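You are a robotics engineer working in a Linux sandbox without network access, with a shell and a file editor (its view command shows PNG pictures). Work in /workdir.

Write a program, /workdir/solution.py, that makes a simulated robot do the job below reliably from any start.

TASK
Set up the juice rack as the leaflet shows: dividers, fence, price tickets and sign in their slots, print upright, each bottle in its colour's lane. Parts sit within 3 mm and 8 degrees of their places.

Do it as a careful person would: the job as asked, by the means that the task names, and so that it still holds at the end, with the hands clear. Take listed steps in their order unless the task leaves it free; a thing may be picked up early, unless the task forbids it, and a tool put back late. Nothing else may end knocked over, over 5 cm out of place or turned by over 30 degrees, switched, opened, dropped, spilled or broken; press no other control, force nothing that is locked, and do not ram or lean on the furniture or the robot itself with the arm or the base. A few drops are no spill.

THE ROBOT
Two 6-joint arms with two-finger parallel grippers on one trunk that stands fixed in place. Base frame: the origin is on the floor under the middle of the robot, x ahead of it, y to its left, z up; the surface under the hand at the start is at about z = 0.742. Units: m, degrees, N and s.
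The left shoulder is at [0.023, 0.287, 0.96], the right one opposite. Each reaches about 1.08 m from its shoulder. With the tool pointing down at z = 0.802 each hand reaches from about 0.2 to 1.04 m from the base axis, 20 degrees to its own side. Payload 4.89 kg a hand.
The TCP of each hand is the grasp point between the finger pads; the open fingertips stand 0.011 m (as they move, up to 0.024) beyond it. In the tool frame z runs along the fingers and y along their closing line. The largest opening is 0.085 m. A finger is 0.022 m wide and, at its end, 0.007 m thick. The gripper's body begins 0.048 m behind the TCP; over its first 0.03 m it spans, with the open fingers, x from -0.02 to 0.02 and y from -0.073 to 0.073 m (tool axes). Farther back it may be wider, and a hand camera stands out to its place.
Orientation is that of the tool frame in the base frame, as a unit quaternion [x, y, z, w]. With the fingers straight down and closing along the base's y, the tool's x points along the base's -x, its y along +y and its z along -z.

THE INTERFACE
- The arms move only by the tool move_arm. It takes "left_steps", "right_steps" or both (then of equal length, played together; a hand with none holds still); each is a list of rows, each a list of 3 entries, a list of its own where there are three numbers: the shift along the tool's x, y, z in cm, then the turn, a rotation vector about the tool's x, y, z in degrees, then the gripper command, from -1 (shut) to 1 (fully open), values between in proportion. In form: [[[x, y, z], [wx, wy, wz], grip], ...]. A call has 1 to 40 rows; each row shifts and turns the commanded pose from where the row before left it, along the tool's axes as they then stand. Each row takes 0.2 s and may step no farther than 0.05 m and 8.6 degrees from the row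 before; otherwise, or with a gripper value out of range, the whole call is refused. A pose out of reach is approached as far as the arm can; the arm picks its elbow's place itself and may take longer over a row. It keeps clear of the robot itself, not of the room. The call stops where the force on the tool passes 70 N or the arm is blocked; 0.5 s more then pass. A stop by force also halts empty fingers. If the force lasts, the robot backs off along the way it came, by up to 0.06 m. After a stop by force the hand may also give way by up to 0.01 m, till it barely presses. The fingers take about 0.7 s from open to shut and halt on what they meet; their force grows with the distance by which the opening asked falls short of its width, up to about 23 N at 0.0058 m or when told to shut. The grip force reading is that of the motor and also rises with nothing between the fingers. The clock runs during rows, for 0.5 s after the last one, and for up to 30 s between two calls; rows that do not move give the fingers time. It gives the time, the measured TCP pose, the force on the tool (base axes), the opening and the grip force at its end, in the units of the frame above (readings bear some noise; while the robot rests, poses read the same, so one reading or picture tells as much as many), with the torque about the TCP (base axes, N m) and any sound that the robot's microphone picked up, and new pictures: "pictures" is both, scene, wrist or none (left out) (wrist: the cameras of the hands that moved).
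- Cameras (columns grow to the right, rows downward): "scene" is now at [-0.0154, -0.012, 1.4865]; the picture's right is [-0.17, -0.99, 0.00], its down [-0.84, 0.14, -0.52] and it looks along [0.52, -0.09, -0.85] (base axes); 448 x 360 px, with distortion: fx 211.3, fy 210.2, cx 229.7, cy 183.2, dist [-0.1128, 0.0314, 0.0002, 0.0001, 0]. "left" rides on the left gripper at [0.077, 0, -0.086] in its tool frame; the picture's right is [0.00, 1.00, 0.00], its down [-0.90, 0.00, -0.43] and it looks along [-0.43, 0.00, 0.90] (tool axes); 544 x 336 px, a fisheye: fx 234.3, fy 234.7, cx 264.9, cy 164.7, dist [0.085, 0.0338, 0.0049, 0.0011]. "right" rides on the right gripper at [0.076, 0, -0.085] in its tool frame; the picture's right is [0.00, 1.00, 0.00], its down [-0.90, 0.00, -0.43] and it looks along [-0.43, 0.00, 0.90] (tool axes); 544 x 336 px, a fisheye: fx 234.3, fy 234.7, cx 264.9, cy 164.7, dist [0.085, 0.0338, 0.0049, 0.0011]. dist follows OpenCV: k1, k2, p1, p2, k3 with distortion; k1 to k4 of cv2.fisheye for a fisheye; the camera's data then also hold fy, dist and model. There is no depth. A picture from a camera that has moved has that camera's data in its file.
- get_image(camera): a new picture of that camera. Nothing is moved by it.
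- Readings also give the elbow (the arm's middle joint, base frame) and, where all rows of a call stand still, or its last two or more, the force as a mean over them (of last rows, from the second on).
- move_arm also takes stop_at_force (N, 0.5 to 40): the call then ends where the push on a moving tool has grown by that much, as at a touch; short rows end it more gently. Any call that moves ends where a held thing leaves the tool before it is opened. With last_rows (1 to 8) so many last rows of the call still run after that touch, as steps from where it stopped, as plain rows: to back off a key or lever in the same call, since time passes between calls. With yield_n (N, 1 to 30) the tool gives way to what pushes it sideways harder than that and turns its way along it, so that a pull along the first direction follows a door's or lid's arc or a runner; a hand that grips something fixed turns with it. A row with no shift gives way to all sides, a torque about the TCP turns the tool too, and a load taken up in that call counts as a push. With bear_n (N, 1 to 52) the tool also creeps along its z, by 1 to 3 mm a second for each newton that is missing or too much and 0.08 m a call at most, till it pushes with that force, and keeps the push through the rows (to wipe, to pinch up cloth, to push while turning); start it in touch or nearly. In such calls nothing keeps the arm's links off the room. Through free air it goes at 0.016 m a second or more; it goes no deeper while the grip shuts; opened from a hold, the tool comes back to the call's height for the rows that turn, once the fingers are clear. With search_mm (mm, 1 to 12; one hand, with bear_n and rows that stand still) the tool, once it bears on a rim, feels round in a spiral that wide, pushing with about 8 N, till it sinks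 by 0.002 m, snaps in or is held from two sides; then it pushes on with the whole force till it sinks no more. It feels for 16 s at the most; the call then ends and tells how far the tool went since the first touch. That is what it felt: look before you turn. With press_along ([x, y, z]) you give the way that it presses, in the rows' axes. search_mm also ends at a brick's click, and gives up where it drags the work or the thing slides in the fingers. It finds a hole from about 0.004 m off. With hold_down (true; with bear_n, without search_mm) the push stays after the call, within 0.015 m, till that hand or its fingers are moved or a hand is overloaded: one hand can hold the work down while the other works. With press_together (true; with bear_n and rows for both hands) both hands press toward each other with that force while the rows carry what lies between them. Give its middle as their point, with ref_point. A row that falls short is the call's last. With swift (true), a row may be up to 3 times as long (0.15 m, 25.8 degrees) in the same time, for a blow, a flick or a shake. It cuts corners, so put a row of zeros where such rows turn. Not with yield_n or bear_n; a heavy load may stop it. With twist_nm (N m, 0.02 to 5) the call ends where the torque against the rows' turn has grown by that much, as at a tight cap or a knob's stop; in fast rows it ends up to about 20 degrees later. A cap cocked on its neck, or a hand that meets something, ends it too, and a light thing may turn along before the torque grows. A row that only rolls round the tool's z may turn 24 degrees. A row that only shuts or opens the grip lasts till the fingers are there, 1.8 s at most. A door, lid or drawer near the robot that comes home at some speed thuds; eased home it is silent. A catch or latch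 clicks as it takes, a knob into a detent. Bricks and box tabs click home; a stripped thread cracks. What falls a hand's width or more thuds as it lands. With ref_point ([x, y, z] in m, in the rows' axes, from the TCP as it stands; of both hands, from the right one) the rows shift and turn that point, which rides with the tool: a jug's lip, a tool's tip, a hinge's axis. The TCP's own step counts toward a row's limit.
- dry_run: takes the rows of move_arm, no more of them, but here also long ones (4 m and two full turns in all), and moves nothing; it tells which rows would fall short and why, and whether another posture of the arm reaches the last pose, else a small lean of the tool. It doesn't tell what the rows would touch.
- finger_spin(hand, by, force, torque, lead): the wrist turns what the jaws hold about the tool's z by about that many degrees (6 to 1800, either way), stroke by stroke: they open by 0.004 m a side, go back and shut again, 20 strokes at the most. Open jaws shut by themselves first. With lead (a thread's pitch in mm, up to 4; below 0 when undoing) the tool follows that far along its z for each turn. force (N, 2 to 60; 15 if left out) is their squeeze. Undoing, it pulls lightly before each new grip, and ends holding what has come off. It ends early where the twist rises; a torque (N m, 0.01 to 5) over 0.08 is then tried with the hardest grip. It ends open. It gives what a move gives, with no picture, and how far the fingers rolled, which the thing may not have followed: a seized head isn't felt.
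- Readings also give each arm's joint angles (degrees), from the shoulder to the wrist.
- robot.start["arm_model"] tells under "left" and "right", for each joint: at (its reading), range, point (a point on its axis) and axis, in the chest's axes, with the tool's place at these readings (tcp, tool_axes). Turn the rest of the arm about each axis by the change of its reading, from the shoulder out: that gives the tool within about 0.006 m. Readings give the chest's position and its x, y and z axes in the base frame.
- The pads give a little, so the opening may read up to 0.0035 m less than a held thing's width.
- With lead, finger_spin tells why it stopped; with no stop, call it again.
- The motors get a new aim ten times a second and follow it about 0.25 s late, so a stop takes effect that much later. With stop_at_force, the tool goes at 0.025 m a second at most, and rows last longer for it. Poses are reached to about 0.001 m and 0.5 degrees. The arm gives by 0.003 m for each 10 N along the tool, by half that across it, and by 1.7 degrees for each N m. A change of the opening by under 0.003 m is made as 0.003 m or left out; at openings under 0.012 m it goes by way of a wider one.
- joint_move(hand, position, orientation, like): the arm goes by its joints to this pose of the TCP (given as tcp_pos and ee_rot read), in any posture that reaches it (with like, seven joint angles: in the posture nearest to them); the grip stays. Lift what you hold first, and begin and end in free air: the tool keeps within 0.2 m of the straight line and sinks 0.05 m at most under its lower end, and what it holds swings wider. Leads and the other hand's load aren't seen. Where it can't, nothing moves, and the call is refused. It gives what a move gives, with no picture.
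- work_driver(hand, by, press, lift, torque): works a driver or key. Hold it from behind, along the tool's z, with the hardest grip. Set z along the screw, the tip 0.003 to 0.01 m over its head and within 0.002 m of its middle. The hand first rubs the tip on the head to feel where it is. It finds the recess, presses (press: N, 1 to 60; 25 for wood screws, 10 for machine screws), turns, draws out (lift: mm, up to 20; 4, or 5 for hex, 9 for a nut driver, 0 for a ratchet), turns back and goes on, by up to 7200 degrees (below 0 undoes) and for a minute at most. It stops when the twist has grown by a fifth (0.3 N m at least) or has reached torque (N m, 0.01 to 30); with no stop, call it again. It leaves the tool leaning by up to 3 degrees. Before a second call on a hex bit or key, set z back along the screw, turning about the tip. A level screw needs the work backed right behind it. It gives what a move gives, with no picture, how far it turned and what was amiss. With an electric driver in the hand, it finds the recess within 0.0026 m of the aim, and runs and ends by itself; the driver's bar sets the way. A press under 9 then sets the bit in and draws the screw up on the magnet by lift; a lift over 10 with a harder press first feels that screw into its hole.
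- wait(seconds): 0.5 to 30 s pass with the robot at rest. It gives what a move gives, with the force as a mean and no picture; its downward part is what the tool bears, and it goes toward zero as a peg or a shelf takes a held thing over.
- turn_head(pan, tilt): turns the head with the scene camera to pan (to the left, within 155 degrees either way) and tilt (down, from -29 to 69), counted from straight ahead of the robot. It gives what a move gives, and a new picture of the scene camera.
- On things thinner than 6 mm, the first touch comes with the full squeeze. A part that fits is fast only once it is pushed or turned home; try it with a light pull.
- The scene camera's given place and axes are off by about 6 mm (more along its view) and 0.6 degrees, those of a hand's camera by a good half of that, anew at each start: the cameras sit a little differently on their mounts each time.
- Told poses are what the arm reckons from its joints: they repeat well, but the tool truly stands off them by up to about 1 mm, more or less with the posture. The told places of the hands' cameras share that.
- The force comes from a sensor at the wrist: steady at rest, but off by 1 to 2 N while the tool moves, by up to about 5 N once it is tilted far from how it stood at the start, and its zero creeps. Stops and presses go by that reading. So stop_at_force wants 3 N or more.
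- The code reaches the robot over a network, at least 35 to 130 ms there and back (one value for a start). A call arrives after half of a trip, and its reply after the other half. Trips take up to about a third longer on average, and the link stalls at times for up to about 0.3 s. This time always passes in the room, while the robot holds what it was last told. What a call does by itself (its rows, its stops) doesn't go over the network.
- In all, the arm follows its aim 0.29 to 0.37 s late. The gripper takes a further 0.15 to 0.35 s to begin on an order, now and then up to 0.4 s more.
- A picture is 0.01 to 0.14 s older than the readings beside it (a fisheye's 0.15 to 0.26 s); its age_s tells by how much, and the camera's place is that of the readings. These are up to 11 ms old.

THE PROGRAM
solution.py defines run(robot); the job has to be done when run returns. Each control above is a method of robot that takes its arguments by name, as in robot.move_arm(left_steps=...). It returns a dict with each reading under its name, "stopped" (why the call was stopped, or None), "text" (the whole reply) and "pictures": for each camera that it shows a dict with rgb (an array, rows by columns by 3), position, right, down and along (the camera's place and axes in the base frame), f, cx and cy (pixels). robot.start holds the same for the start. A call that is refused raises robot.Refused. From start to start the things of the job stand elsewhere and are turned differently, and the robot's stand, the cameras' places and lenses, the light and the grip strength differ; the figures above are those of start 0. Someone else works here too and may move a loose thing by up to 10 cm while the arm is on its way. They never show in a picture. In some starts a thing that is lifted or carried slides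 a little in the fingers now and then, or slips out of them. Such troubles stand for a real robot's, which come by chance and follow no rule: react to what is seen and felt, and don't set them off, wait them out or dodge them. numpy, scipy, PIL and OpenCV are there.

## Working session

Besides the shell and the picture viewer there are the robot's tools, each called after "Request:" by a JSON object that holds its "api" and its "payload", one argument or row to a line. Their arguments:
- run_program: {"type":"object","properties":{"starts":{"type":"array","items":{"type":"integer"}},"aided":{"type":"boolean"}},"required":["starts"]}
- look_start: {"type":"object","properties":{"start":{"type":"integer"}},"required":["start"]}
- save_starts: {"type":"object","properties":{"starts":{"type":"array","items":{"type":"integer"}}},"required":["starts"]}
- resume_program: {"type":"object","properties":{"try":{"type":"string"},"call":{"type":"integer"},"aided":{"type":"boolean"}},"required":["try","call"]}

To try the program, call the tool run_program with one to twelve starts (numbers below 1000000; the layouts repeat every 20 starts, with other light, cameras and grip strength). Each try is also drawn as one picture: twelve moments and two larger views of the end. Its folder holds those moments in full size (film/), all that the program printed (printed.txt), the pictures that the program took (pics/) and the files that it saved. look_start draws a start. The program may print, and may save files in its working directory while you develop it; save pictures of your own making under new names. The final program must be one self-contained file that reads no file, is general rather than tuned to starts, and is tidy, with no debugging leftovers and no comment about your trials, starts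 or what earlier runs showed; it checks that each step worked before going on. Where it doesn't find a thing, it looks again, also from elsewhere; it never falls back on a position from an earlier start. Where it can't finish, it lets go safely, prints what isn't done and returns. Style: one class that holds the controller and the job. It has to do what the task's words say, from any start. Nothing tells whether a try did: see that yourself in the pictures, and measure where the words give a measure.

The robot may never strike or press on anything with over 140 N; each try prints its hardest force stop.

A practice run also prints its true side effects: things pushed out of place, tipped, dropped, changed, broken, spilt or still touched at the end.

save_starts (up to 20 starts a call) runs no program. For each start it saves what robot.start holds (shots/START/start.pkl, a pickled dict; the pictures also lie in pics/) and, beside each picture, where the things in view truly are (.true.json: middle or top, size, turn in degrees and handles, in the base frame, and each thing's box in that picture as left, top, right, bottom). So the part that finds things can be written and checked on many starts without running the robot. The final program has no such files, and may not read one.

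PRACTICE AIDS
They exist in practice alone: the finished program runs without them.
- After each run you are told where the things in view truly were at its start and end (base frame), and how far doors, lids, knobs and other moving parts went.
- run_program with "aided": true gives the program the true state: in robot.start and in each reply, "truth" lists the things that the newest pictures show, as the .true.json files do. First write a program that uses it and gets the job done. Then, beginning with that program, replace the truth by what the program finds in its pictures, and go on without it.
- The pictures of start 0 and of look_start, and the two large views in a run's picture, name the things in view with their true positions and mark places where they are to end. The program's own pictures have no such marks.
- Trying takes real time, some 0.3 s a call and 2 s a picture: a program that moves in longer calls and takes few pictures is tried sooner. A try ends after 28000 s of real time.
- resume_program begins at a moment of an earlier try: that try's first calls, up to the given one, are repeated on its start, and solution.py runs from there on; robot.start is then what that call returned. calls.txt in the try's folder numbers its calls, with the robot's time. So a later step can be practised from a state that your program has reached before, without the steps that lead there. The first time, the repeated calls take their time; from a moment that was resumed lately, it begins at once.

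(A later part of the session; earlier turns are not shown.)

```bash
cd /workdir && cat p2.py
```

```text
# ---------------------------------------------------------------- the job

GOOD = 0.35
ATTEMPTS = 7
TICKET_LEAN = 15.0
SHOULDERS = {"left": (23, 287), "right": (23, -287)}
REACH = 795.0
TABLE_TOP = make_shape([], [(-2000, 2000, -2000, 2000, -50, 20)]), frame(z=TABLE_Z)
# Yaw, pitch and distance of a hand's camera for a look over the mat.
STANDS = ((0, 15, 400), (60, 15, 360), (-60, 15, 360), (20, -10, 380))


def on_table(pose, z=TABLE_Z):
    x, y, _, yaw, _, _ = coordinates(pose)
    return frame(x, y, z, yaw)


def facing(pose):
    """The pose, turned half round if that brings a hand's camera to the robot's side."""
    return pose if abs(coordinates(pose)[3]) <= 90 else pose @ frame(yaw=180)


def lifted(hand, rise):
    """The hand's pose, moved upward in the plane between its fingers."""
    up = np.array([0, 0, 1]) - hand[2, 1] * hand[:3, 1]
    return frame(*up * rise / up[2]) @ hand


def make_thing(kind, colour=None, pose=None, slot=None, **more):
    """A thing on the table, with its slot if it stands in the holder, or a step of the leaflet."""
    name = f"{colour} {kind}" if colour else kind
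    return SimpleNamespace(kind=kind, colour=colour, name=name, pose=pose, slot=slot, **more)


class JuiceRackJob:
    """The controller of both arms, and the job. A step that goes wrong raises RuntimeError."""

    def __init__(self, robot):
        self.robot = robot
        self.reading = robot.start
        self.hand = "right"
        self.aim = self.hand_pose()
        self.opening = 85.0
        self.mounts = {}
        self.mat = self.held = None
        self.rack, self.holder = make_thing("rack"), make_thing("holder")
        self.clear_z = TABLE_Z + 150
        self.stock, self.placed = [], []
        self.attempt = 0

    # ------------------------------------------------------------ controller

    def hand_pose(self):
        pose = frame(*np.array(self.reading[f"{self.hand}_tcp_pos"]) * 1000)
        pose[:3, :3] = Rotation.from_quat(self.reading[f"{self.hand}_ee_rot"]).as_matrix()
        return pose @ TOOL_TO_HAND

    def width(self):
        return self.reading[f"{self.hand}_grip_width"] * 1000

    def feel(self, *goals, force=None, opening=None, pace=40.0, rest=0):
        """Moves through the goals, pace mm a row, and rests for some rows. Tells whether it met something."""
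        if opening is not None:
            self.opening = opening
        path = [self.aim]
        for goal in goals:
            start = coordinates(path[-1])
            way = coordinates(goal) - start
            count = int(np.ceil(max(norm(way[:3]) / pace, abs(way[3:]).sum() / 8.0) - 1e-6))
            path += [frame(*start + way * (i + 1) / count) for i in range(count)]
        path += path[-1:] * max(rest, len(path) == 1)
        steps = [TOOL_TO_HAND @ inv(a) @ b @ TOOL_TO_HAND for a, b in zip(path, path[1:])]
        rows = [[(step[:3, 3] / 10).tolist(), Rotation.from_matrix(step[:3, :3]).as_rotvec(degrees=True).tolist(),
                 self.opening / 42.5 - 1] for step in steps]
        options = {"stop_at_force": force} if force else {}
        for first in range(0, len(rows), 40):
            self.reading = self.robot.move_arm(**{f"{self.hand}_steps": rows[first:first + 40]}, **options)
            if self.reading["stopped"]:
                break
        stopped, pose = self.reading["stopped"], self.hand_pose()
        touched = bool(stopped) or abs(coordinates(inv(path[-1]) @ pose)).max() > (3 if force else 5)
        self.aim = path[-1]
        if touched:
            self.aim = min((a @ frame(*coordinates(inv(a) @ b) * share) for a, b in zip(path, path[1:])
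                            for share in np.linspace(0, 1, 11)), key=lambda aim: norm(coordinates(inv(aim) @ pose)))
        error = coordinates(inv(self.aim) @ pose)
        trust = (1, 1) if abs(error).max() > 4 else (1, 0.25) if rest and not touched else (0, 0) if force else (0.25, 0.25)
        self.aim = self.aim @ frame(*error * np.repeat(trust, 3))
        if self.held and self.width() < 0.3 * GRIP_WIDTHS[self.held.kind]:
            lost, self.held = self.held, None
            raise RuntimeError(f"the {lost.name} left the fingers")
        if touched and not force:
            raise RuntimeError(stopped or "the arm fell short")
        return touched

    def move(self, *goals, **options):
        if self.feel(*goals, **options):
            raise RuntimeError("the hand met something on its way")

    def creep(self, *goals, **options):
        """A slow move among things, which ends at a light touch."""
        self.move(*goals, **{"force": 6, "pace": 5, **options})

    def raised(self, pose):
        """The pose, lifted till the hand and what it holds are clear above the job."""
        lowest = carry(pose, gripper_points(0))[:, 2].min()
        if self.held:
            lowest = min(lowest, carry(pose @ self.held.in_hand, SHAPES[self.held.kind].edges[:, 0])[:, 2].min())
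        return lifted(pose, max(0, self.clear_z - lowest))

    def travel(self, goal, **options):
        """Takes the hand up and over the goal, clear above the job."""
        start, end = self.raised(self.aim), self.raised(goal)
        if (start - self.aim)[2, 3] > 3 and "opening" in options:
            self.move(start, pace=20)
        self.move(start, end, pace=25 if self.held else 40, **options)

    def park(self):
        self.travel(frame(*self.mat + (20, 380 if self.hand == "left" else -450, 290)), opening=85)

    def use(self, hand):
        """Parks the hand at work if the other one is to take over."""
        if hand != self.hand:
            self.park()
            self.hand = hand
            self.aim = self.hand_pose()

    # ------------------------------------------------------------ looking

    def look(self):
        picture = self.robot.get_image(camera=self.hand)["pictures"][self.hand]
        fingers = gripper_shape(self.width()), self.hand_pose()
        return make_view(picture, self.mounts.get(self.hand, np.eye(4)), [fingers])

    def look_from(self, pose):
        """Looks from clear above the pose, keeping within reach and off the leaflets behind the mat."""
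        pose = frame(x=min(0, self.mat[0] + 250 - pose[0, 3])) @ pose
        to_wrist = carry(pose, (0, 0, 250))[:2] - SHOULDERS[self.hand]
        pose = frame(*to_wrist * min(0, REACH / norm(to_wrist) - 1)) @ pose
        self.travel(pose, rest=3, **({} if self.held else {"opening": 85}))
        return self.look()

    def look_at(self, target, yaw, pitch, distance, aside=0.0):
        camera_offset = frame(77 - 0.3 * distance, aside, 0.95 * distance - 86)
        return self.look_from(frame(*target, yaw=yaw, pitch=pitch) @ camera_offset)

    def things(self, but=None):
        """(shape, pose) of all that is known on the table and in the hand."""
        found = [(thing, thing.pose) for thing in (self.rack, self.holder, *self.stock)]
        found += [(step, self.rack.pose @ step.place) for step in self.placed]
        if self.held:
            found.append((self.held, self.hand_pose() @ self.held.in_hand))
        return [(SHAPES[thing.kind], pose) for thing, pose in found if thing is not but and pose is not None]

    def loaded_rack(self):
        """The rack's shape, partly hidden by what has been put into it."""
        members = [(SHAPES["rack"], frame())] + [(SHAPES[step.kind], step.place) for step in self.placed]
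        return make_shape(SHAPES["rack"].edges, members=members)

    def locate_mat(self):
        self.mat = find_mat(make_view(self.robot.start["pictures"]["scene"]))
        for pan in (0, 25, -25):
            if self.mat is None:
                self.mat = find_mat(make_view(self.robot.turn_head(pan=pan, tilt=55)["pictures"]["scene"]))
        if self.mat is None:
            raise RuntimeError("the mat with the job is not in sight")

    def locate_rack(self, view):
        """Looks for the rack till two views in a row agree on its place."""
        for stand in STANDS:
            before = self.rack.pose
            result = find(view, self.loaded_rack(), self.mat, 270, self.things()[-1:] if self.held else [])
            note('survey rack', coordinates(result.pose), result.quality, result.share) #dev
            if result.merit > 0.9:
                self.rack.pose = on_table(result.pose)
                if before is not None and abs(coordinates(inv(before) @ result.pose)).max() < 15:
                    return
            view = self.look_at(self.mat if self.rack.pose is None else self.rack.pose[:3, 3], *stand)
        raise RuntimeError("the rack is not in sight")

    def calibrate_camera(self, overview):
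        shape, middle, yaw = self.loaded_rack(), self.rack.pose[:3, 3] + (0, 0, 40), coordinates(self.rack.pose)[3]
        stands = (80 - 5 * self.attempt, 15, 250, 60), (0, -15, 280), (5 * self.attempt - 80, 15, 250, -60)
        views = [overview] + [self.look_at(middle, *stand) for stand in stands]
        fits = [find(view, shape, middle, 40, yaws=yaw + np.arange(-6, 7, 2)) for view in views]
        result = calibrate(views, [f.matches[0] for f in fits], shape, self.rack.pose)
        note('calib', self.hand, [round(float(f.quality), 2) for f in fits], coordinates(result.mount), coordinates(result.pose), result.quality) #dev
        if result.quality < GOOD:
            raise RuntimeError("the views of the rack disagree")
        self.mounts[self.hand], self.rack.pose = result.mount, result.pose

    def track(self, base, view):
        """Refines the pose of the rack or the holder from close by."""
        result = fit([view], SHAPES[base.kind], base.pose, (1, 1, 0.1, 0.5, 0, 0), self.things(base), (3, 2, 1.5))
        note('   track', base.kind, coordinates(inv(base.pose) @ result.pose)[:4], result.quality, result.share) #dev
        if result.share < 0.4 or result.quality < 0.1:
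            raise RuntimeError(f"the {base.name} is not where it was")
        base.pose = on_table(result.pose)

    def survey(self):
        """Finds the rack, and the parts that the hand at work fetches. Each attempt looks from elsewhere."""
        left = self.hand == "left"
        middle = self.mat + (0, 150 if left else -150, 0)
        view = self.look_at(middle, *STANDS[(self.attempt + left) % len(STANDS)])
        self.locate_rack(view)
        if self.hand not in self.mounts:
            self.calibrate_camera(view)
        if not self.held:
            self.stock = [part for part in self.stock if (part.kind == "bottle") == left]
            self.stock += self.survey_plates(view, middle) if left else self.survey_bottles(view, middle)

    def survey_bottles(self, view, middle):
        bottles = []
        for colour, pose in find_bottles(view, middle, 250):
            note(colour, pose[:3, 3]) #dev
            if clearance(pose[None, :3, 3], [(SHAPES["rack"], self.rack.pose)]) > 15:
                bottles.append(make_thing("bottle", colour, on_table(pose, TABLE_Z + TRAY_FLOOR)))
        return bottles

    def survey_plates(self, overview, middle):
        wanted = [kind for kind, _, _ in LEAFLET[len(self.placed):]]
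        slots = [(kind, frame(x, y, HOLDER_FLOOR)) for kind, x, y in HOLDER_SLOTS if kind in wanted]
        shape = joined([(SHAPES["holder"], frame())] + [(SHAPES[kind], slot) for kind, slot in slots])
        rack = [(self.loaded_rack(), self.rack.pose)]
        pose = on_table(find(overview, shape, middle, 200, rack).pose)
        views = [self.look_from(facing(pose) @ frame(x, y, 200, pitch=15)) for x, y in ((-20, -10), (20, 130))]
        result = fit(views, shape, pose, (3, 3, 0.1, 1, 0, 0), rack)
        note('holder', coordinates(result.pose), result.quality) #dev
        if result.quality < GOOD:
            raise RuntimeError("the parts holder is not in sight")
        self.holder.pose, plates = result.pose, []
        for kind, slot in slots:
            others = [(SHAPES[other], self.holder.pose @ place) for other, place in slots if place is not slot]
            result = find_in_slot(views, kind, self.holder.pose @ slot, self.things() + others)
            note('  ', kind, coordinates(inv(self.holder.pose @ slot) @ result.pose), result.share, result.quality, part_colour(views, kind, result.pose)) #dev
            if result.merit > 0.95:
                plates.append(make_thing(kind, part_colour(views, kind, result.pose), result.pose, slot=slot))
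        return plates

    def inspect(self, step):
        """Looks at the step's place. Gives the part if it is there or nearly so, and whether it sits right."""
        place, height = self.rack.pose @ step.place, SHAPES[step.kind].edges[:, 0, 2].max()
        views = [self.look_from(facing(place) @ frame(60 - 10 * self.attempt, 0, height + 45))]
        self.track(self.rack, views[0])
        place = self.rack.pose @ step.place
        if step.kind == "bottle":
            result = max((fit(views, SHAPES["bottle"], place @ frame(x, y), (3, 3, 0.1, 0, 0, 0), self.things())
                          for x in (-4, 0, 4) for y in (-4, 0, 4)), key=lambda result: result.share)
            sits = norm((result.pose - place)[:2, 3]) < 2.0
        else:
            aside = 140 if step.kind == "divider" and step.place[0, 3] > 0 else -140
            views.append(self.look_from(facing(place @ frame(0, aside)) @ frame(40 + 10 * self.attempt)))
            result = find_in_slot(views, step.kind, place, self.things())
            sits = (result.pose - place)[2, 3] < 1.5
        note('   check', coordinates(inv(place) @ result.pose), result.share, result.quality, sits, part_colour(views, step.kind, result.pose), truth(self, step, place)) #dev
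        if result.merit < 0.95 or part_colour(views, step.kind, result.pose) != step.colour:
            return None, False
        return make_thing(step.kind, step.colour, result.pose), sits and result.merit > 1.15

    # ------------------------------------------------------------ taking

    def plate_grip(self, part, step):
        """The most upright and central grip that leaves the hand room, here and in the rack."""
        height = PLATES[part.kind][2]
        depth, lean = (14, TICKET_LEAN) if part.kind == "ticket" else (22, 0)
        place = facing(self.rack.pose @ step.place @ frame(z=SLOT_DEPTHS[part.kind] * bool(lean), roll=lean))
        points, things = gripper_points(12), self.things(part) + [TABLE_TOP]
        options = sorted((0.1 * abs(x) + 0.05 * abs(pitch) + 0.07 * roll ** 2, x, pitch, roll)
                         for x in (0, -12, 12) for pitch in range(-50, 51, 10) for roll in (0, -4, 4, -8, 8, -13, 13))
        best = -np.inf, None
        for cost, x, pitch, roll in options:
            if 6 - cost < best[0]:
                break
            grip = frame(x, 0, height - depth / 2, pitch=pitch) @ frame(z=fingertip(0) - depth / 2)
            hand = part.pose @ leaning(roll - coordinates(part.pose)[5]) @ grip
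            swept = np.vstack([carry(lifted(pose, rise), points) for pose in (hand, place @ grip) for rise in (0, 15, 35)])
            room = clearance(swept, things)
            best = max(best, (min(6, room, 5 * room - 8) - cost, inv(part.pose) @ hand), key=lambda pair: pair[0])
        note(part.name, 'grip', best[0], coordinates(best[1]), clearance(carry(part.pose @ best[1], points), things)) #dev
        return best[1]

    def take(self, part, step):
        shape = SHAPES[part.kind]
        if part.kind == "bottle":
            part.pose = frame(*part.pose[:3, 3], yaw=coordinates(facing(self.rack.pose @ step.place))[3])
            grip, spread, opening = frame(z=BOTTLE_HEIGHT + 8), (3, 3, 0.1, 0, 0, 0), 44
        else:
            part.pose = facing(part.pose)
            grip, spread, opening = self.plate_grip(part, step), (1, 0.7, 0.1, 0.5, 0, 1), 12
        top = carry(inv(grip), (0, 0, shape.edges[:, 0, 2].max()))
        astride = grip @ frame(0, top[1])
        self.travel(part.pose @ astride, opening=opening, rest=3)
        view = self.look()
        if part.slot is not None:
            before = self.holder.pose
            self.track(self.holder, view)
            for plate in self.stock:
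                if plate.slot is not None:
                    plate.pose = self.holder.pose @ inv(before) @ plate.pose
        result = fit([view], shape, part.pose, spread, self.things(part), (3, 2, 1.5))
        note(part.name, 'seen', coordinates(inv(part.pose) @ result.pose), result.share, result.quality, part_colour([view], part.kind, result.pose)) #dev
        if result.share > 0.5 and part_colour([view], part.kind, result.pose) in (part.colour, None):
            part.pose = result.pose
        elif part.slot is None:
            raise RuntimeError(f"the {part.name} is not where it was")
        self.creep(lifted(part.pose @ astride, 5), part.pose @ grip, rest=1)
        self.move(opening=0)
        note('   width', self.width()) #dev
        if not 0.7 < self.width() / GRIP_WIDTHS[part.kind] < 2.5:
            self.move(opening=opening)
            raise RuntimeError(f"the fingers missed the {part.name}")
        part.in_hand = frame(*coordinates(inv(self.hand_pose()) @ part.pose) * [1, 0, 1, 0, 1, 0])
        self.stock = [other for other in self.stock if other is not part]
        self.held = part
        self.creep(lifted(self.aim, 16), force=15)

    # ------------------------------------------------------------ putting

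    def put_plate(self, base, slot):
        """Sets one corner into the slot, slides it to the slot's end and swings the other corner down."""
        part, half = self.held, PLATES[self.held.kind][0] / 2
        deep = SLOT_DEPTHS[part.kind] if base is self.rack else DECK_Z - HOLDER_FLOOR
        # The bottles leave an upright hand no room, so a ticket goes in leaning and drops the rest of the way.
        lean, floor, push = (TICKET_LEAN, 3.5, 5) if part.kind == "ticket" and base is self.rack else (0, deep, 6)
        flip = inv(base.pose @ slot) @ facing(base.pose @ slot)
        tilt = np.degrees(floor / (2 * half))
        gripped_at = carry(inv(part.in_hand), (0, 0, 7 - fingertip(0)))[0]
        end = -1 if (slot @ flip)[1, 0] > 0.5 or gripped_at < -half / 4 else 1

        def at(depth, gap, pitch):
            edge = slot @ frame(0, 0.015 * lean, deep - depth, roll=lean) @ flip
            corner = frame(end * (half - gap), pitch=end * pitch)
            return base.pose @ edge @ corner @ frame(-end * half) @ inv(part.in_hand)

        def ahead():
            """How far the hand is beyond at(floor, 0, tilt), along the slot and up."""
            x, _, z = (self.hand_pose() - at(floor, 0, tilt))[:3, 3] @ (base.pose @ slot @ flip)[:3, :3]
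            return -end * x, z

        def rep(tag, t=None): #dev
            note('     ', tag, t, np.array(ahead()), self.reading['left_ft_force'], truth(self, part, base.pose @ slot @ flip)) #dev
        self.travel(at(0, 4, tilt), rest=3)
        self.track(base, self.look())
        self.creep(at(-16, 4, tilt), rest=3)
        self.track(base, self.look())
        rep('above') #dev
        self.feel(at(floor + 5, 4, tilt), pace=1.8, force=push)
        rep('floor') #dev
        depth = floor - ahead()[1]
        touched = self.feel(at(depth - 0.3, 3.5, tilt), at(depth - 0.3, -8, tilt), pace=0.8, force=3.5)
        rep('end', touched) #dev
        if not touched:
            raise RuntimeError("the slot's end was not felt")
        gap = ahead()[0] - floor * np.radians(tilt)
        touched = self.feel(at(depth - 0.3 * floor, gap - 0.6, 0), at(depth + 5, gap - 0.2, 0), pace=1.2, force=push)
        rep('down', touched) #dev
        self.held = None
        self.move(opening=7, rest=2)
        if lean:
            tip = carry(inv(base.pose @ slot) @ self.aim, (0, 0, -fingertip(7)))
            self.move(frame(*base.pose[:3, 1] * (2.0 - tip[1])) @ self.aim, pace=1.5, rest=3)
        else:
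            self.move(opening=14)

    def put_bottle(self, step):
        part = self.held
        flip = inv(self.rack.pose @ step.place) @ facing(self.rack.pose @ step.place)

        def at(z):
            return self.rack.pose @ step.place @ frame(z=z) @ flip @ inv(part.in_hand)

        self.travel(at(0), rest=3)
        self.track(self.rack, self.look())
        self.creep(at(14), rest=3)
        self.track(self.rack, self.look())
        touched = self.feel(at(10), at(-6), pace=1.8, force=3.5)
        note('   down', touched, coordinates(inv(at(0)) @ self.hand_pose()), self.reading['right_ft_force']) #dev
        self.held = None
        self.move(opening=42)
        self.move(lifted(self.aim, 30), pace=10)

    def let_go(self):
        """Sets what the hand holds back where it came from."""
        part = self.held
        if part.slot is not None:
            self.put_plate(self.holder, part.slot)
        else:
            self.travel(part.pose @ inv(part.in_hand))
            self.feel(lifted(part.pose @ inv(part.in_hand), -20), force=5, pace=4)
            self.held = None
            self.move(opening=self.width() + 14)

    # ------------------------------------------------------------ the steps

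    def try_step(self, step):
        """One attempt at a step, from whatever the last one left. Tells whether the part sits in its place."""
        self.use("right" if step.kind == "bottle" else "left")
        if self.attempt or self.hand not in self.mounts:
            self.survey()
        if not self.held:
            part, sits = self.inspect(step) if step.begun else (None, False)
            if sits:
                return True
            part = part or next((part for part in self.stock if part.name == step.name), None)
            if not part:
                raise RuntimeError(f"no {step.name} is in sight")
            self.take(part, step)
        step.begun = True
        if step.kind == "bottle":
            self.put_bottle(step)
        else:
            self.put_plate(self.rack, step.place)
        if step.kind == "sign":
            self.clear_z = TABLE_Z + 210
        return self.inspect(step)[1]

    def do_step(self, step):
        for self.attempt in range(ATTEMPTS):
            try:
                if self.try_step(step):
                    self.placed.append(step)
                    return
                print(f"{step.name}: it is not seen sitting in its place")
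            except RuntimeError as trouble:
                print(f"{step.name}: {trouble}")
        raise RuntimeError(f"the {step.name} could not be put in its place")

    def run(self):
        steps = [make_thing(kind, colour, place=place, begun=False) for kind, colour, place in LEAFLET]
        try:
            self.locate_mat()
            for step in steps:
                self.do_step(step)
        except RuntimeError as trouble:
            print(f"Giving up: {trouble}. Not done: {', '.join(step.name for step in steps[len(self.placed):])}.")
        try:
            if self.held:
                self.let_go()
            if self.mat is not None:
                self.park()
        except RuntimeError as trouble:
            print(f"The {self.hand} hand could not be drawn clear: {trouble}")


def run(robot):
    JuiceRackJob(robot).run()
```

```bash
cd /workdir && cat dbg.py mk.sh ed.py dv.py res.py mkset.py tmp/s2.py sc.py
```

```text
import pickle as _pk, time as _tm
np.set_printoptions(suppress=True, precision=2, linewidth=170)
_run = run
class _Rec:
    def __init__(s, robot):
        s._r = robot; s.start = robot.start; s.Refused = robot.Refused; s.log = []; s.t0 = _tm.time()
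        s._add('start', {}, robot.start)
    def _add(s, name, kw, r):
        r = dict(r); r['pictures'] = {c: {**p, 'rgb': cv2.imencode('.png', p['rgb'])[1]} for c, p in (r.get('pictures') or {}).items()}
        job = _job[0]; st = None
        if job is not None:
            st = _pk.dumps({k: v for k, v in vars(job).items() if k not in ('robot', 'reading')})
        s.log.append((name, kw, r, st))
    def __getattr__(s, name):
        def call(**kw):
            r = getattr(s._r, name)(**kw); s._add(name, kw, r)
            if r.get('stopped'): note('STOP', r['stopped'][:110])
            for l in r['text'].split('\n'):
                if any(k in l for k in ('sound', 'heard', 'short')) : note('TEXT', l[:160])
            return r
        return call
_job = [None]; _rec = [None]; _notes = []
def note(*a):
    _notes.append(f'[{len(_rec[0].log)-1}] ' + ' '.join(str(round(float(x), 2)) if isinstance(x, (float, np.floating)) else str(x) for x in a))
_print = print
def print(*a):
    note('PRINT', *a); _print(*a)
def run(robot):
    r = _rec[0] = _Rec(robot)
    try:
        _job[0] = JuiceRackJob(r); _job[0].run()
    finally:
        _pk.dump(r.log, open('log.pkl', 'wb')); open('notes.txt', 'w').write('\n'.join(_notes) + '\n'); _print('real', round(_tm.time() - r.t0))

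def truth(job, part, pose):
    ht = PLATES[part.kind][2] if part.kind in PLATES else 115; exp = carry(pose, (0, 0, ht / 2))
    T = [t for t in job.reading.get('truth', []) if part.kind in t['name'] and 'holder' not in t['name'] and 'tray' not in t['name']]
    if not T: return None
    t = min(T, key=lambda t: norm(np.array(t['centre']) * 1000 - exp))
    return f"TRUE {((np.array(t['centre']) * 1000 - exp) @ pose[:3, :3]).round(1)} {t.get('tilt')} {t['foot_top_z']}"
#!/bin/bash
cd /workdir
if [ "$1" = final ]; then cat p1.py p2.py | grep -v '#dev$' > solution.py; else cat p1.py p2.py dbg.py > solution.py; fi
python -m pyflakes solution.py 2>/dev/null; python -c "import solution"; wc -l solution.py
class F:
    def __init__(s,n): s.n='/workdir/'+n;s.s=open(s.n).read()
    def __enter__(s): return s
    def __call__(s,a,b):
        assert s.s.count(a)==1,(s.s.count(a),a)
        s.s=s.s.replace(a,b)
    def between(s,a,b,new):
        assert s.s.count(a)==1,(s.s.count(a),a)
        i=s.s.index(a);j=s.s.index(b,i+1) if b else len(s.s);s.s=s.s[:i]+new+s.s[j:]
    def __exit__(s,t,*a):
        if t is None: open(s.n,'w').write(s.s)
import pickle,time,json,glob,os,sys
from p1 import *
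np.set_printoptions(suppress=True,precision=2,linewidth=170)
def hand_of(view):
    c=np.eye(4);c[:3,:3]=np.array([[0,1,0],[-.903,0,-.4295],[-.4295,0,.903]]).T;c[:3,3]=76.5,0,-85.5
    return view.told@inv(c)@TOOL_TO_HAND
def vw(p,mount=np.eye(4),w=85):
    v=make_view(p,mount)
    if p['model']=='fisheye': v.blockers=[(gripper_shape(w),hand_of(v))]
    return v
def draw(view,items,s=2,flip=True,others=()):
    im=cv2.resize((255*(view.rgb[:,:,::-1]/255)**.8).astype(np.uint8),None,fx=s,fy=s,interpolation=cv2.INTER_CUBIC)
    for shape,pose in items:
        e=contour(shape,carry(inv(pose),view.pose[:3,3]));P=carry(pose,e[:,0]);P=P[in_sight(view,P,list(items)+list(others))]
        for q in project(view,P): cv2.circle(im,tuple(((q+.5)*s).astype(int)),1,(255,0,255),-1)
    return im[::-1,::-1].copy() if flip else im
def tile(ims,cols,name='tmp/a.png'):
    h=max(i.shape[0] for i in ims);w=max(i.shape[1] for i in ims);rows=(len(ims)+cols-1)//cols
    o=np.zeros((rows*h,cols*w,3),np.uint8)
    for k,i in enumerate(ims): o[k//cols*h:k//cols*h+i.shape[0],k%cols*w:k%cols*w+i.shape[1]]=i
    cv2.imwrite(name,o)
def rundir(n,s=None): return glob.glob(f'/workdir/runs/{int(n):03d}_'+('*' if s is None else f'start{s}'))[0]
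def load(n,s=None):
    L=pickle.load(open(rundir(n,s)+'/log.pkl','rb'))
    for e in L:
        for p in e[2]['pictures'].values(): p['rgb']=cv2.imdecode(p['rgb'],1)
    return L
def hp(r,h):
    pose=frame(*np.array(r[h+'_tcp_pos'])*1000);pose[:3,:3]=Rotation.from_quat(r[h+'_ee_rot']).as_matrix();return pose@TOOL_TO_HAND
def at(L,i):
    "view, state, reading of picture call i"
    st=SimpleNamespace(**pickle.loads(L[i][3]));h=L[i][1]['camera'];r=next(L[j][2] for j in range(i,-1,-1) if 'time' in L[j][2])
    if h=='scene': return make_view(L[i][2]['pictures'][h]),st,r
    v=make_view(L[i][2]['pictures'][h],st.mounts.get(h,np.eye(4)),[(gripper_shape(r[h+'_grip_width']*1000),hp(r,h))]);v.hand=hp(r,h);v.h=h
    return v,st,r
def calls(L,a=0,b=10000):
    for i,(n,kw,r,_) in list(enumerate(L))[a:b]:
        if n=='move_arm':
            h='left' if 'left_steps' in kw else 'right'
            print(i,r['time'],h[0],len(kw[h+'_steps']),coordinates(hp(r,h)).round(1),'w',round(r[h+'_grip_width']*1000,1),r[h+'_grasp_force'],'F',r[h+'_ft_force'],(r['stopped'] or '')[:60])
        else: print(i,n,kw if n!='dry_run' else '')
def show(L,idx,cols=3,s=1.15,name='tmp/a.png'):
    ims=[]
    for i in idx:
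        h,p=next(iter(L[i][2]['pictures'].items()));im=draw(make_view(p),[],s,h!='scene');cv2.putText(im,str(i),(5,20),0,.7,(0,255,255),2);ims.append(im)
    tile(ims,cols,name)

def state(L,i): return SimpleNamespace(**pickle.loads(L[i][3]))
def inhand(L,a=1,b=10000):
    r=L[0][2]
    for i,e in list(enumerate(L))[a:b]:
        if 'time' not in e[2]: continue
        r=e[2];st=state(L,i)
        if not st.held: continue
        h=st.hand;H=hp(r,h);k=st.held.kind;ht=PLATES[k][2] if k in PLATES else 115
        exp=carry(H@st.held.in_hand,(0,0,ht/2))
        T=[t for t in r.get('truth',[]) if k in t['name']]
        if not T: print(i,k,'no truth');continue
        t=min(T,key=lambda t:norm(np.array(t['centre'])*1000-exp))
        d=(np.array(t['centre'])*1000-exp)@H[:3,:3]
        print(i,r['time'],k,'z',round(H[2,3],1),'off',d.round(1),'tilt',t.get('tilt'),t['foot_top_z'],'w',round(r[h+'_grip_width']*1000,1),'F',r[h+'_ft_force'],(r['stopped'] or '')[:50])
def jobat(L,i):
    "a job object with the state before call i"
    import solution as S
    j=S.JuiceRackJob.__new__(S.JuiceRackJob);vars(j).update(pickle.loads(L[i][3]));j.reading=next(L[k][2] for k in range(i,-1,-1) if 'time' in L[k][2]);return j
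def crop(v,items,centre,s=5,r=200,others=()):
    c=project(v,centre).astype(int)*s+r;im=cv2.copyMakeBorder(draw(v,items,s,False,others),r,r,r,r,0)
    return im[c[1]-r:c[1]+r,c[0]-r:c[0]+r][::-1,::-1].copy()
def lines(n,s,key):
    import re
    return [(int(re.match(r'\[(\d+)',l)[1]),l) for l in open(rundir(n,s)+'/notes.txt') if key in l]
def pics(L,i,n=2): return [j for j in range(i+1) if L[j][0]=='get_image'][-n:]
"usage: res.py run start call script.py  -> builds solution.py that resumes with the job's state and runs script(job)"
import sys,base64
from dv import *
n,s,c,script=sys.argv[1:5]
L=pickle.load(open(rundir(n,s)+'/log.pkl','rb'));c=int(c)
k=c+1 if L[c+1][0]=='get_image' else c
src=''.join(open(f).read() for f in ('p1.py','p2.py','dbg.py'))
src+=f"\n_STATE={base64.b64encode(L[k][3])!r}\n"+open(script).read()+'''
def _resume(self):
    import base64
    vars(self).update(_pk.loads(base64.b64decode(_STATE)))
    if abs(coordinates(inv(self.aim) @ self.hand_pose())).max() > 1.5: self.aim = self.hand_pose()
    script(self)
_job_run = JuiceRackJob.run
JuiceRackJob.run = _resume
'''
open('solution.py','w').write(src);print(os.path.basename(rundir(n,s)),c,L[c][0])
from dv import *
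D=[]
for n in sys.argv[1:]:
  for d in sorted(glob.glob(f'/workdir/runs/{int(n):03d}_*')):
    s=int(d.split('start')[1]);L=load(n,s)
    for i,l in lines(n,s,'DROP'):
        name=l.split('DROP ')[1].split(' |')[0];target=np.array(l.split('|')[1].split(),float);j=jobat(L,i);kind=name.split()[-1];colour=name.split()[0] if ' ' in name else None
        P=pics(L,i,4);sel=lambda k:[t for t in L[k][2]['truth'] if kind in t['name'] and (colour or '') in t['name'] and 'holder' not in t['name']]
        old=[t['centre'] for k in range(P[0]-9,P[0]-3) for t in sel(k)]
        T=[t for k in P for t in sel(k)];t=max(T,key=lambda t:min(norm(np.subtract(t['centre'],o)) for o in old)-.01*norm(np.array(t['centre'])-target/1000))
        D.append(dict(s=s,i=i,kind=kind,colour=colour,target=target,views=[at(L,k)[0] for k in P],things=j.things(),t=t,rack=j.rack.pose,holder=j.holder.pose))
pickle.dump(D,open('tmp/drops.pkl','wb'))
ims=[]
for k,d in enumerate(D):
    t=d['t'];im=crop(d['views'][2],[],np.array(t['centre'])*1000,2 if d['kind']=='ticket' or d['kind']=='divider' else 1,112);cv2.putText(im,f"{k} {t['tilt']} {round(t['foot_top_z'][0]*1000-742)}-{round(t['foot_top_z'][1]*1000-742)}",(2,14),0,.5,(0,255,255),2);ims.append(im)
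tile(ims,7)
def _collect(self):
    rng=np.random.default_rng(int(self.robot.start['left_tcp_pos'][1]*1e4)%1000)
    self.locate_mat();self.use('left');self.survey()
    for kind,colour,place in LEAFLET:
        if kind=='bottle': continue
        step=make_thing(kind,colour,place=place)
        try:
            part=next(p for p in self.stock if p.name==step.name);self.take(part,step)
            side=rng.choice([-1,1])
            if rng.random()<0.7:
                self.move(lifted(self.aim,rng.uniform(15,45))@frame(rng.uniform(-3,3),0,0,roll=side*rng.uniform(3,5))@frame(0,side*rng.uniform(-7,1)),pace=20)
            else:
                a=self.raised(self.aim);b=self.raised(facing(self.rack.pose@place)@inv(part.in_hand));u=rng.uniform(0,.9)
                self.move(a,frame(*coordinates(a)*(1-u)+coordinates(b)*u)@frame(roll=side*3),pace=25)
            self.held=None;self.move(opening=30,rest=3)
            target=np.r_[self.hand_pose()[:2,3],TABLE_Z+20]
            for st in ((0,15,250,-110),(0,15,250,110),(0,-15,270,0),(70,15,250,-60)): self.look_at(target,*st)
            note('DROP',step.name,'|',*target)
        except (RuntimeError,StopIteration) as e:
            note('fail',step.name,e)
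            if self.held: self.held=None;self.move(opening=30)
JuiceRackJob.run=_collect
"usage: sc.py run [starts]: end errors of an aided run against the true rack"
from dv import *
def score(n,s,verbose=True):
    L=pickle.load(open(rundir(n,s)+'/log.pkl','rb'));st=state(L,len(L)-1)
    T=next(e[2]['truth'] for e in L[::-1] if e[2].get('truth'))
    rk=next(t for e in L[::-1] for t in e[2].get('truth',[]) if 'rack' in t['name'] and 'juice' in t['name'])
    R=frame(*np.array(rk['centre'][:2])*1000,742,coordinates(st.rack.pose)[3]);out=[]
    for k,c,p in LEAFLET:
        ht=PLATES[k][2] if k in PLATES else 115;exp=carry(p,(0,0,ht/2))
        C=[(carry(inv(R),np.array(t['centre'])*1000)-exp,t['tilt']) for t in T if k in t['name'] and (c is None or c in t['name']) and 'tray' not in t['name'] and 'holder' not in t['name']]
        out.append(min(C,key=lambda a:norm(a[0])) if C else (np.full(3,np.nan),0))
    if verbose: print(s,' '.join(f"{k[0]}{norm(e):.1f}/{t}" for (k,_,_),(e,t) in zip(LEAFLET,out)))
    return np.array([e for e,t in out]),coordinates(R)[3]
if __name__=='__main__':
    n=sys.argv[1];S=sys.argv[2:] or sorted(int(d.split('start')[1]) for d in glob.glob(f'/workdir/runs/{int(n):03d}_*'))
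    A=[score(n,s) for s in S]
    if os.environ.get('B'):
        for s,(E,y) in zip(S,A): print(s,round(y),E[3:9,:2].round(1).tolist())
        E=np.array([a[0] for a in A]);E[~(norm(E,axis=2)<6)]=np.nan;print(np.nanmean(E,0).T,np.nanstd(E,0).T,sep='\n')
```

View /workdir/start0/pics/000_scene.png

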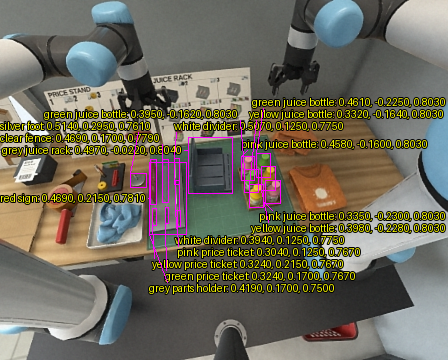

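```bash
cd /workdir && ./mk.sh && ls runs/013_start5 runs/013_start5/film | head -40 && cat runs/013_start5/printed.txt
```

```text
971 solution.py
runs/013_start5:
calls.txt
film
film.png
log.pkl
notes.txt
pics
printed.txt
solution.py

runs/013_start5/film:
00_0s.png
01_30s.png
02_57s.png
03_86s.png
04_113s.png
05_149s.png
06_193s.png
07_241s.png
08_305s.png
09_384s.png
10_481s.png
11_570s.png
yellow ticket: the yellow ticket left the fingers
real 903
```

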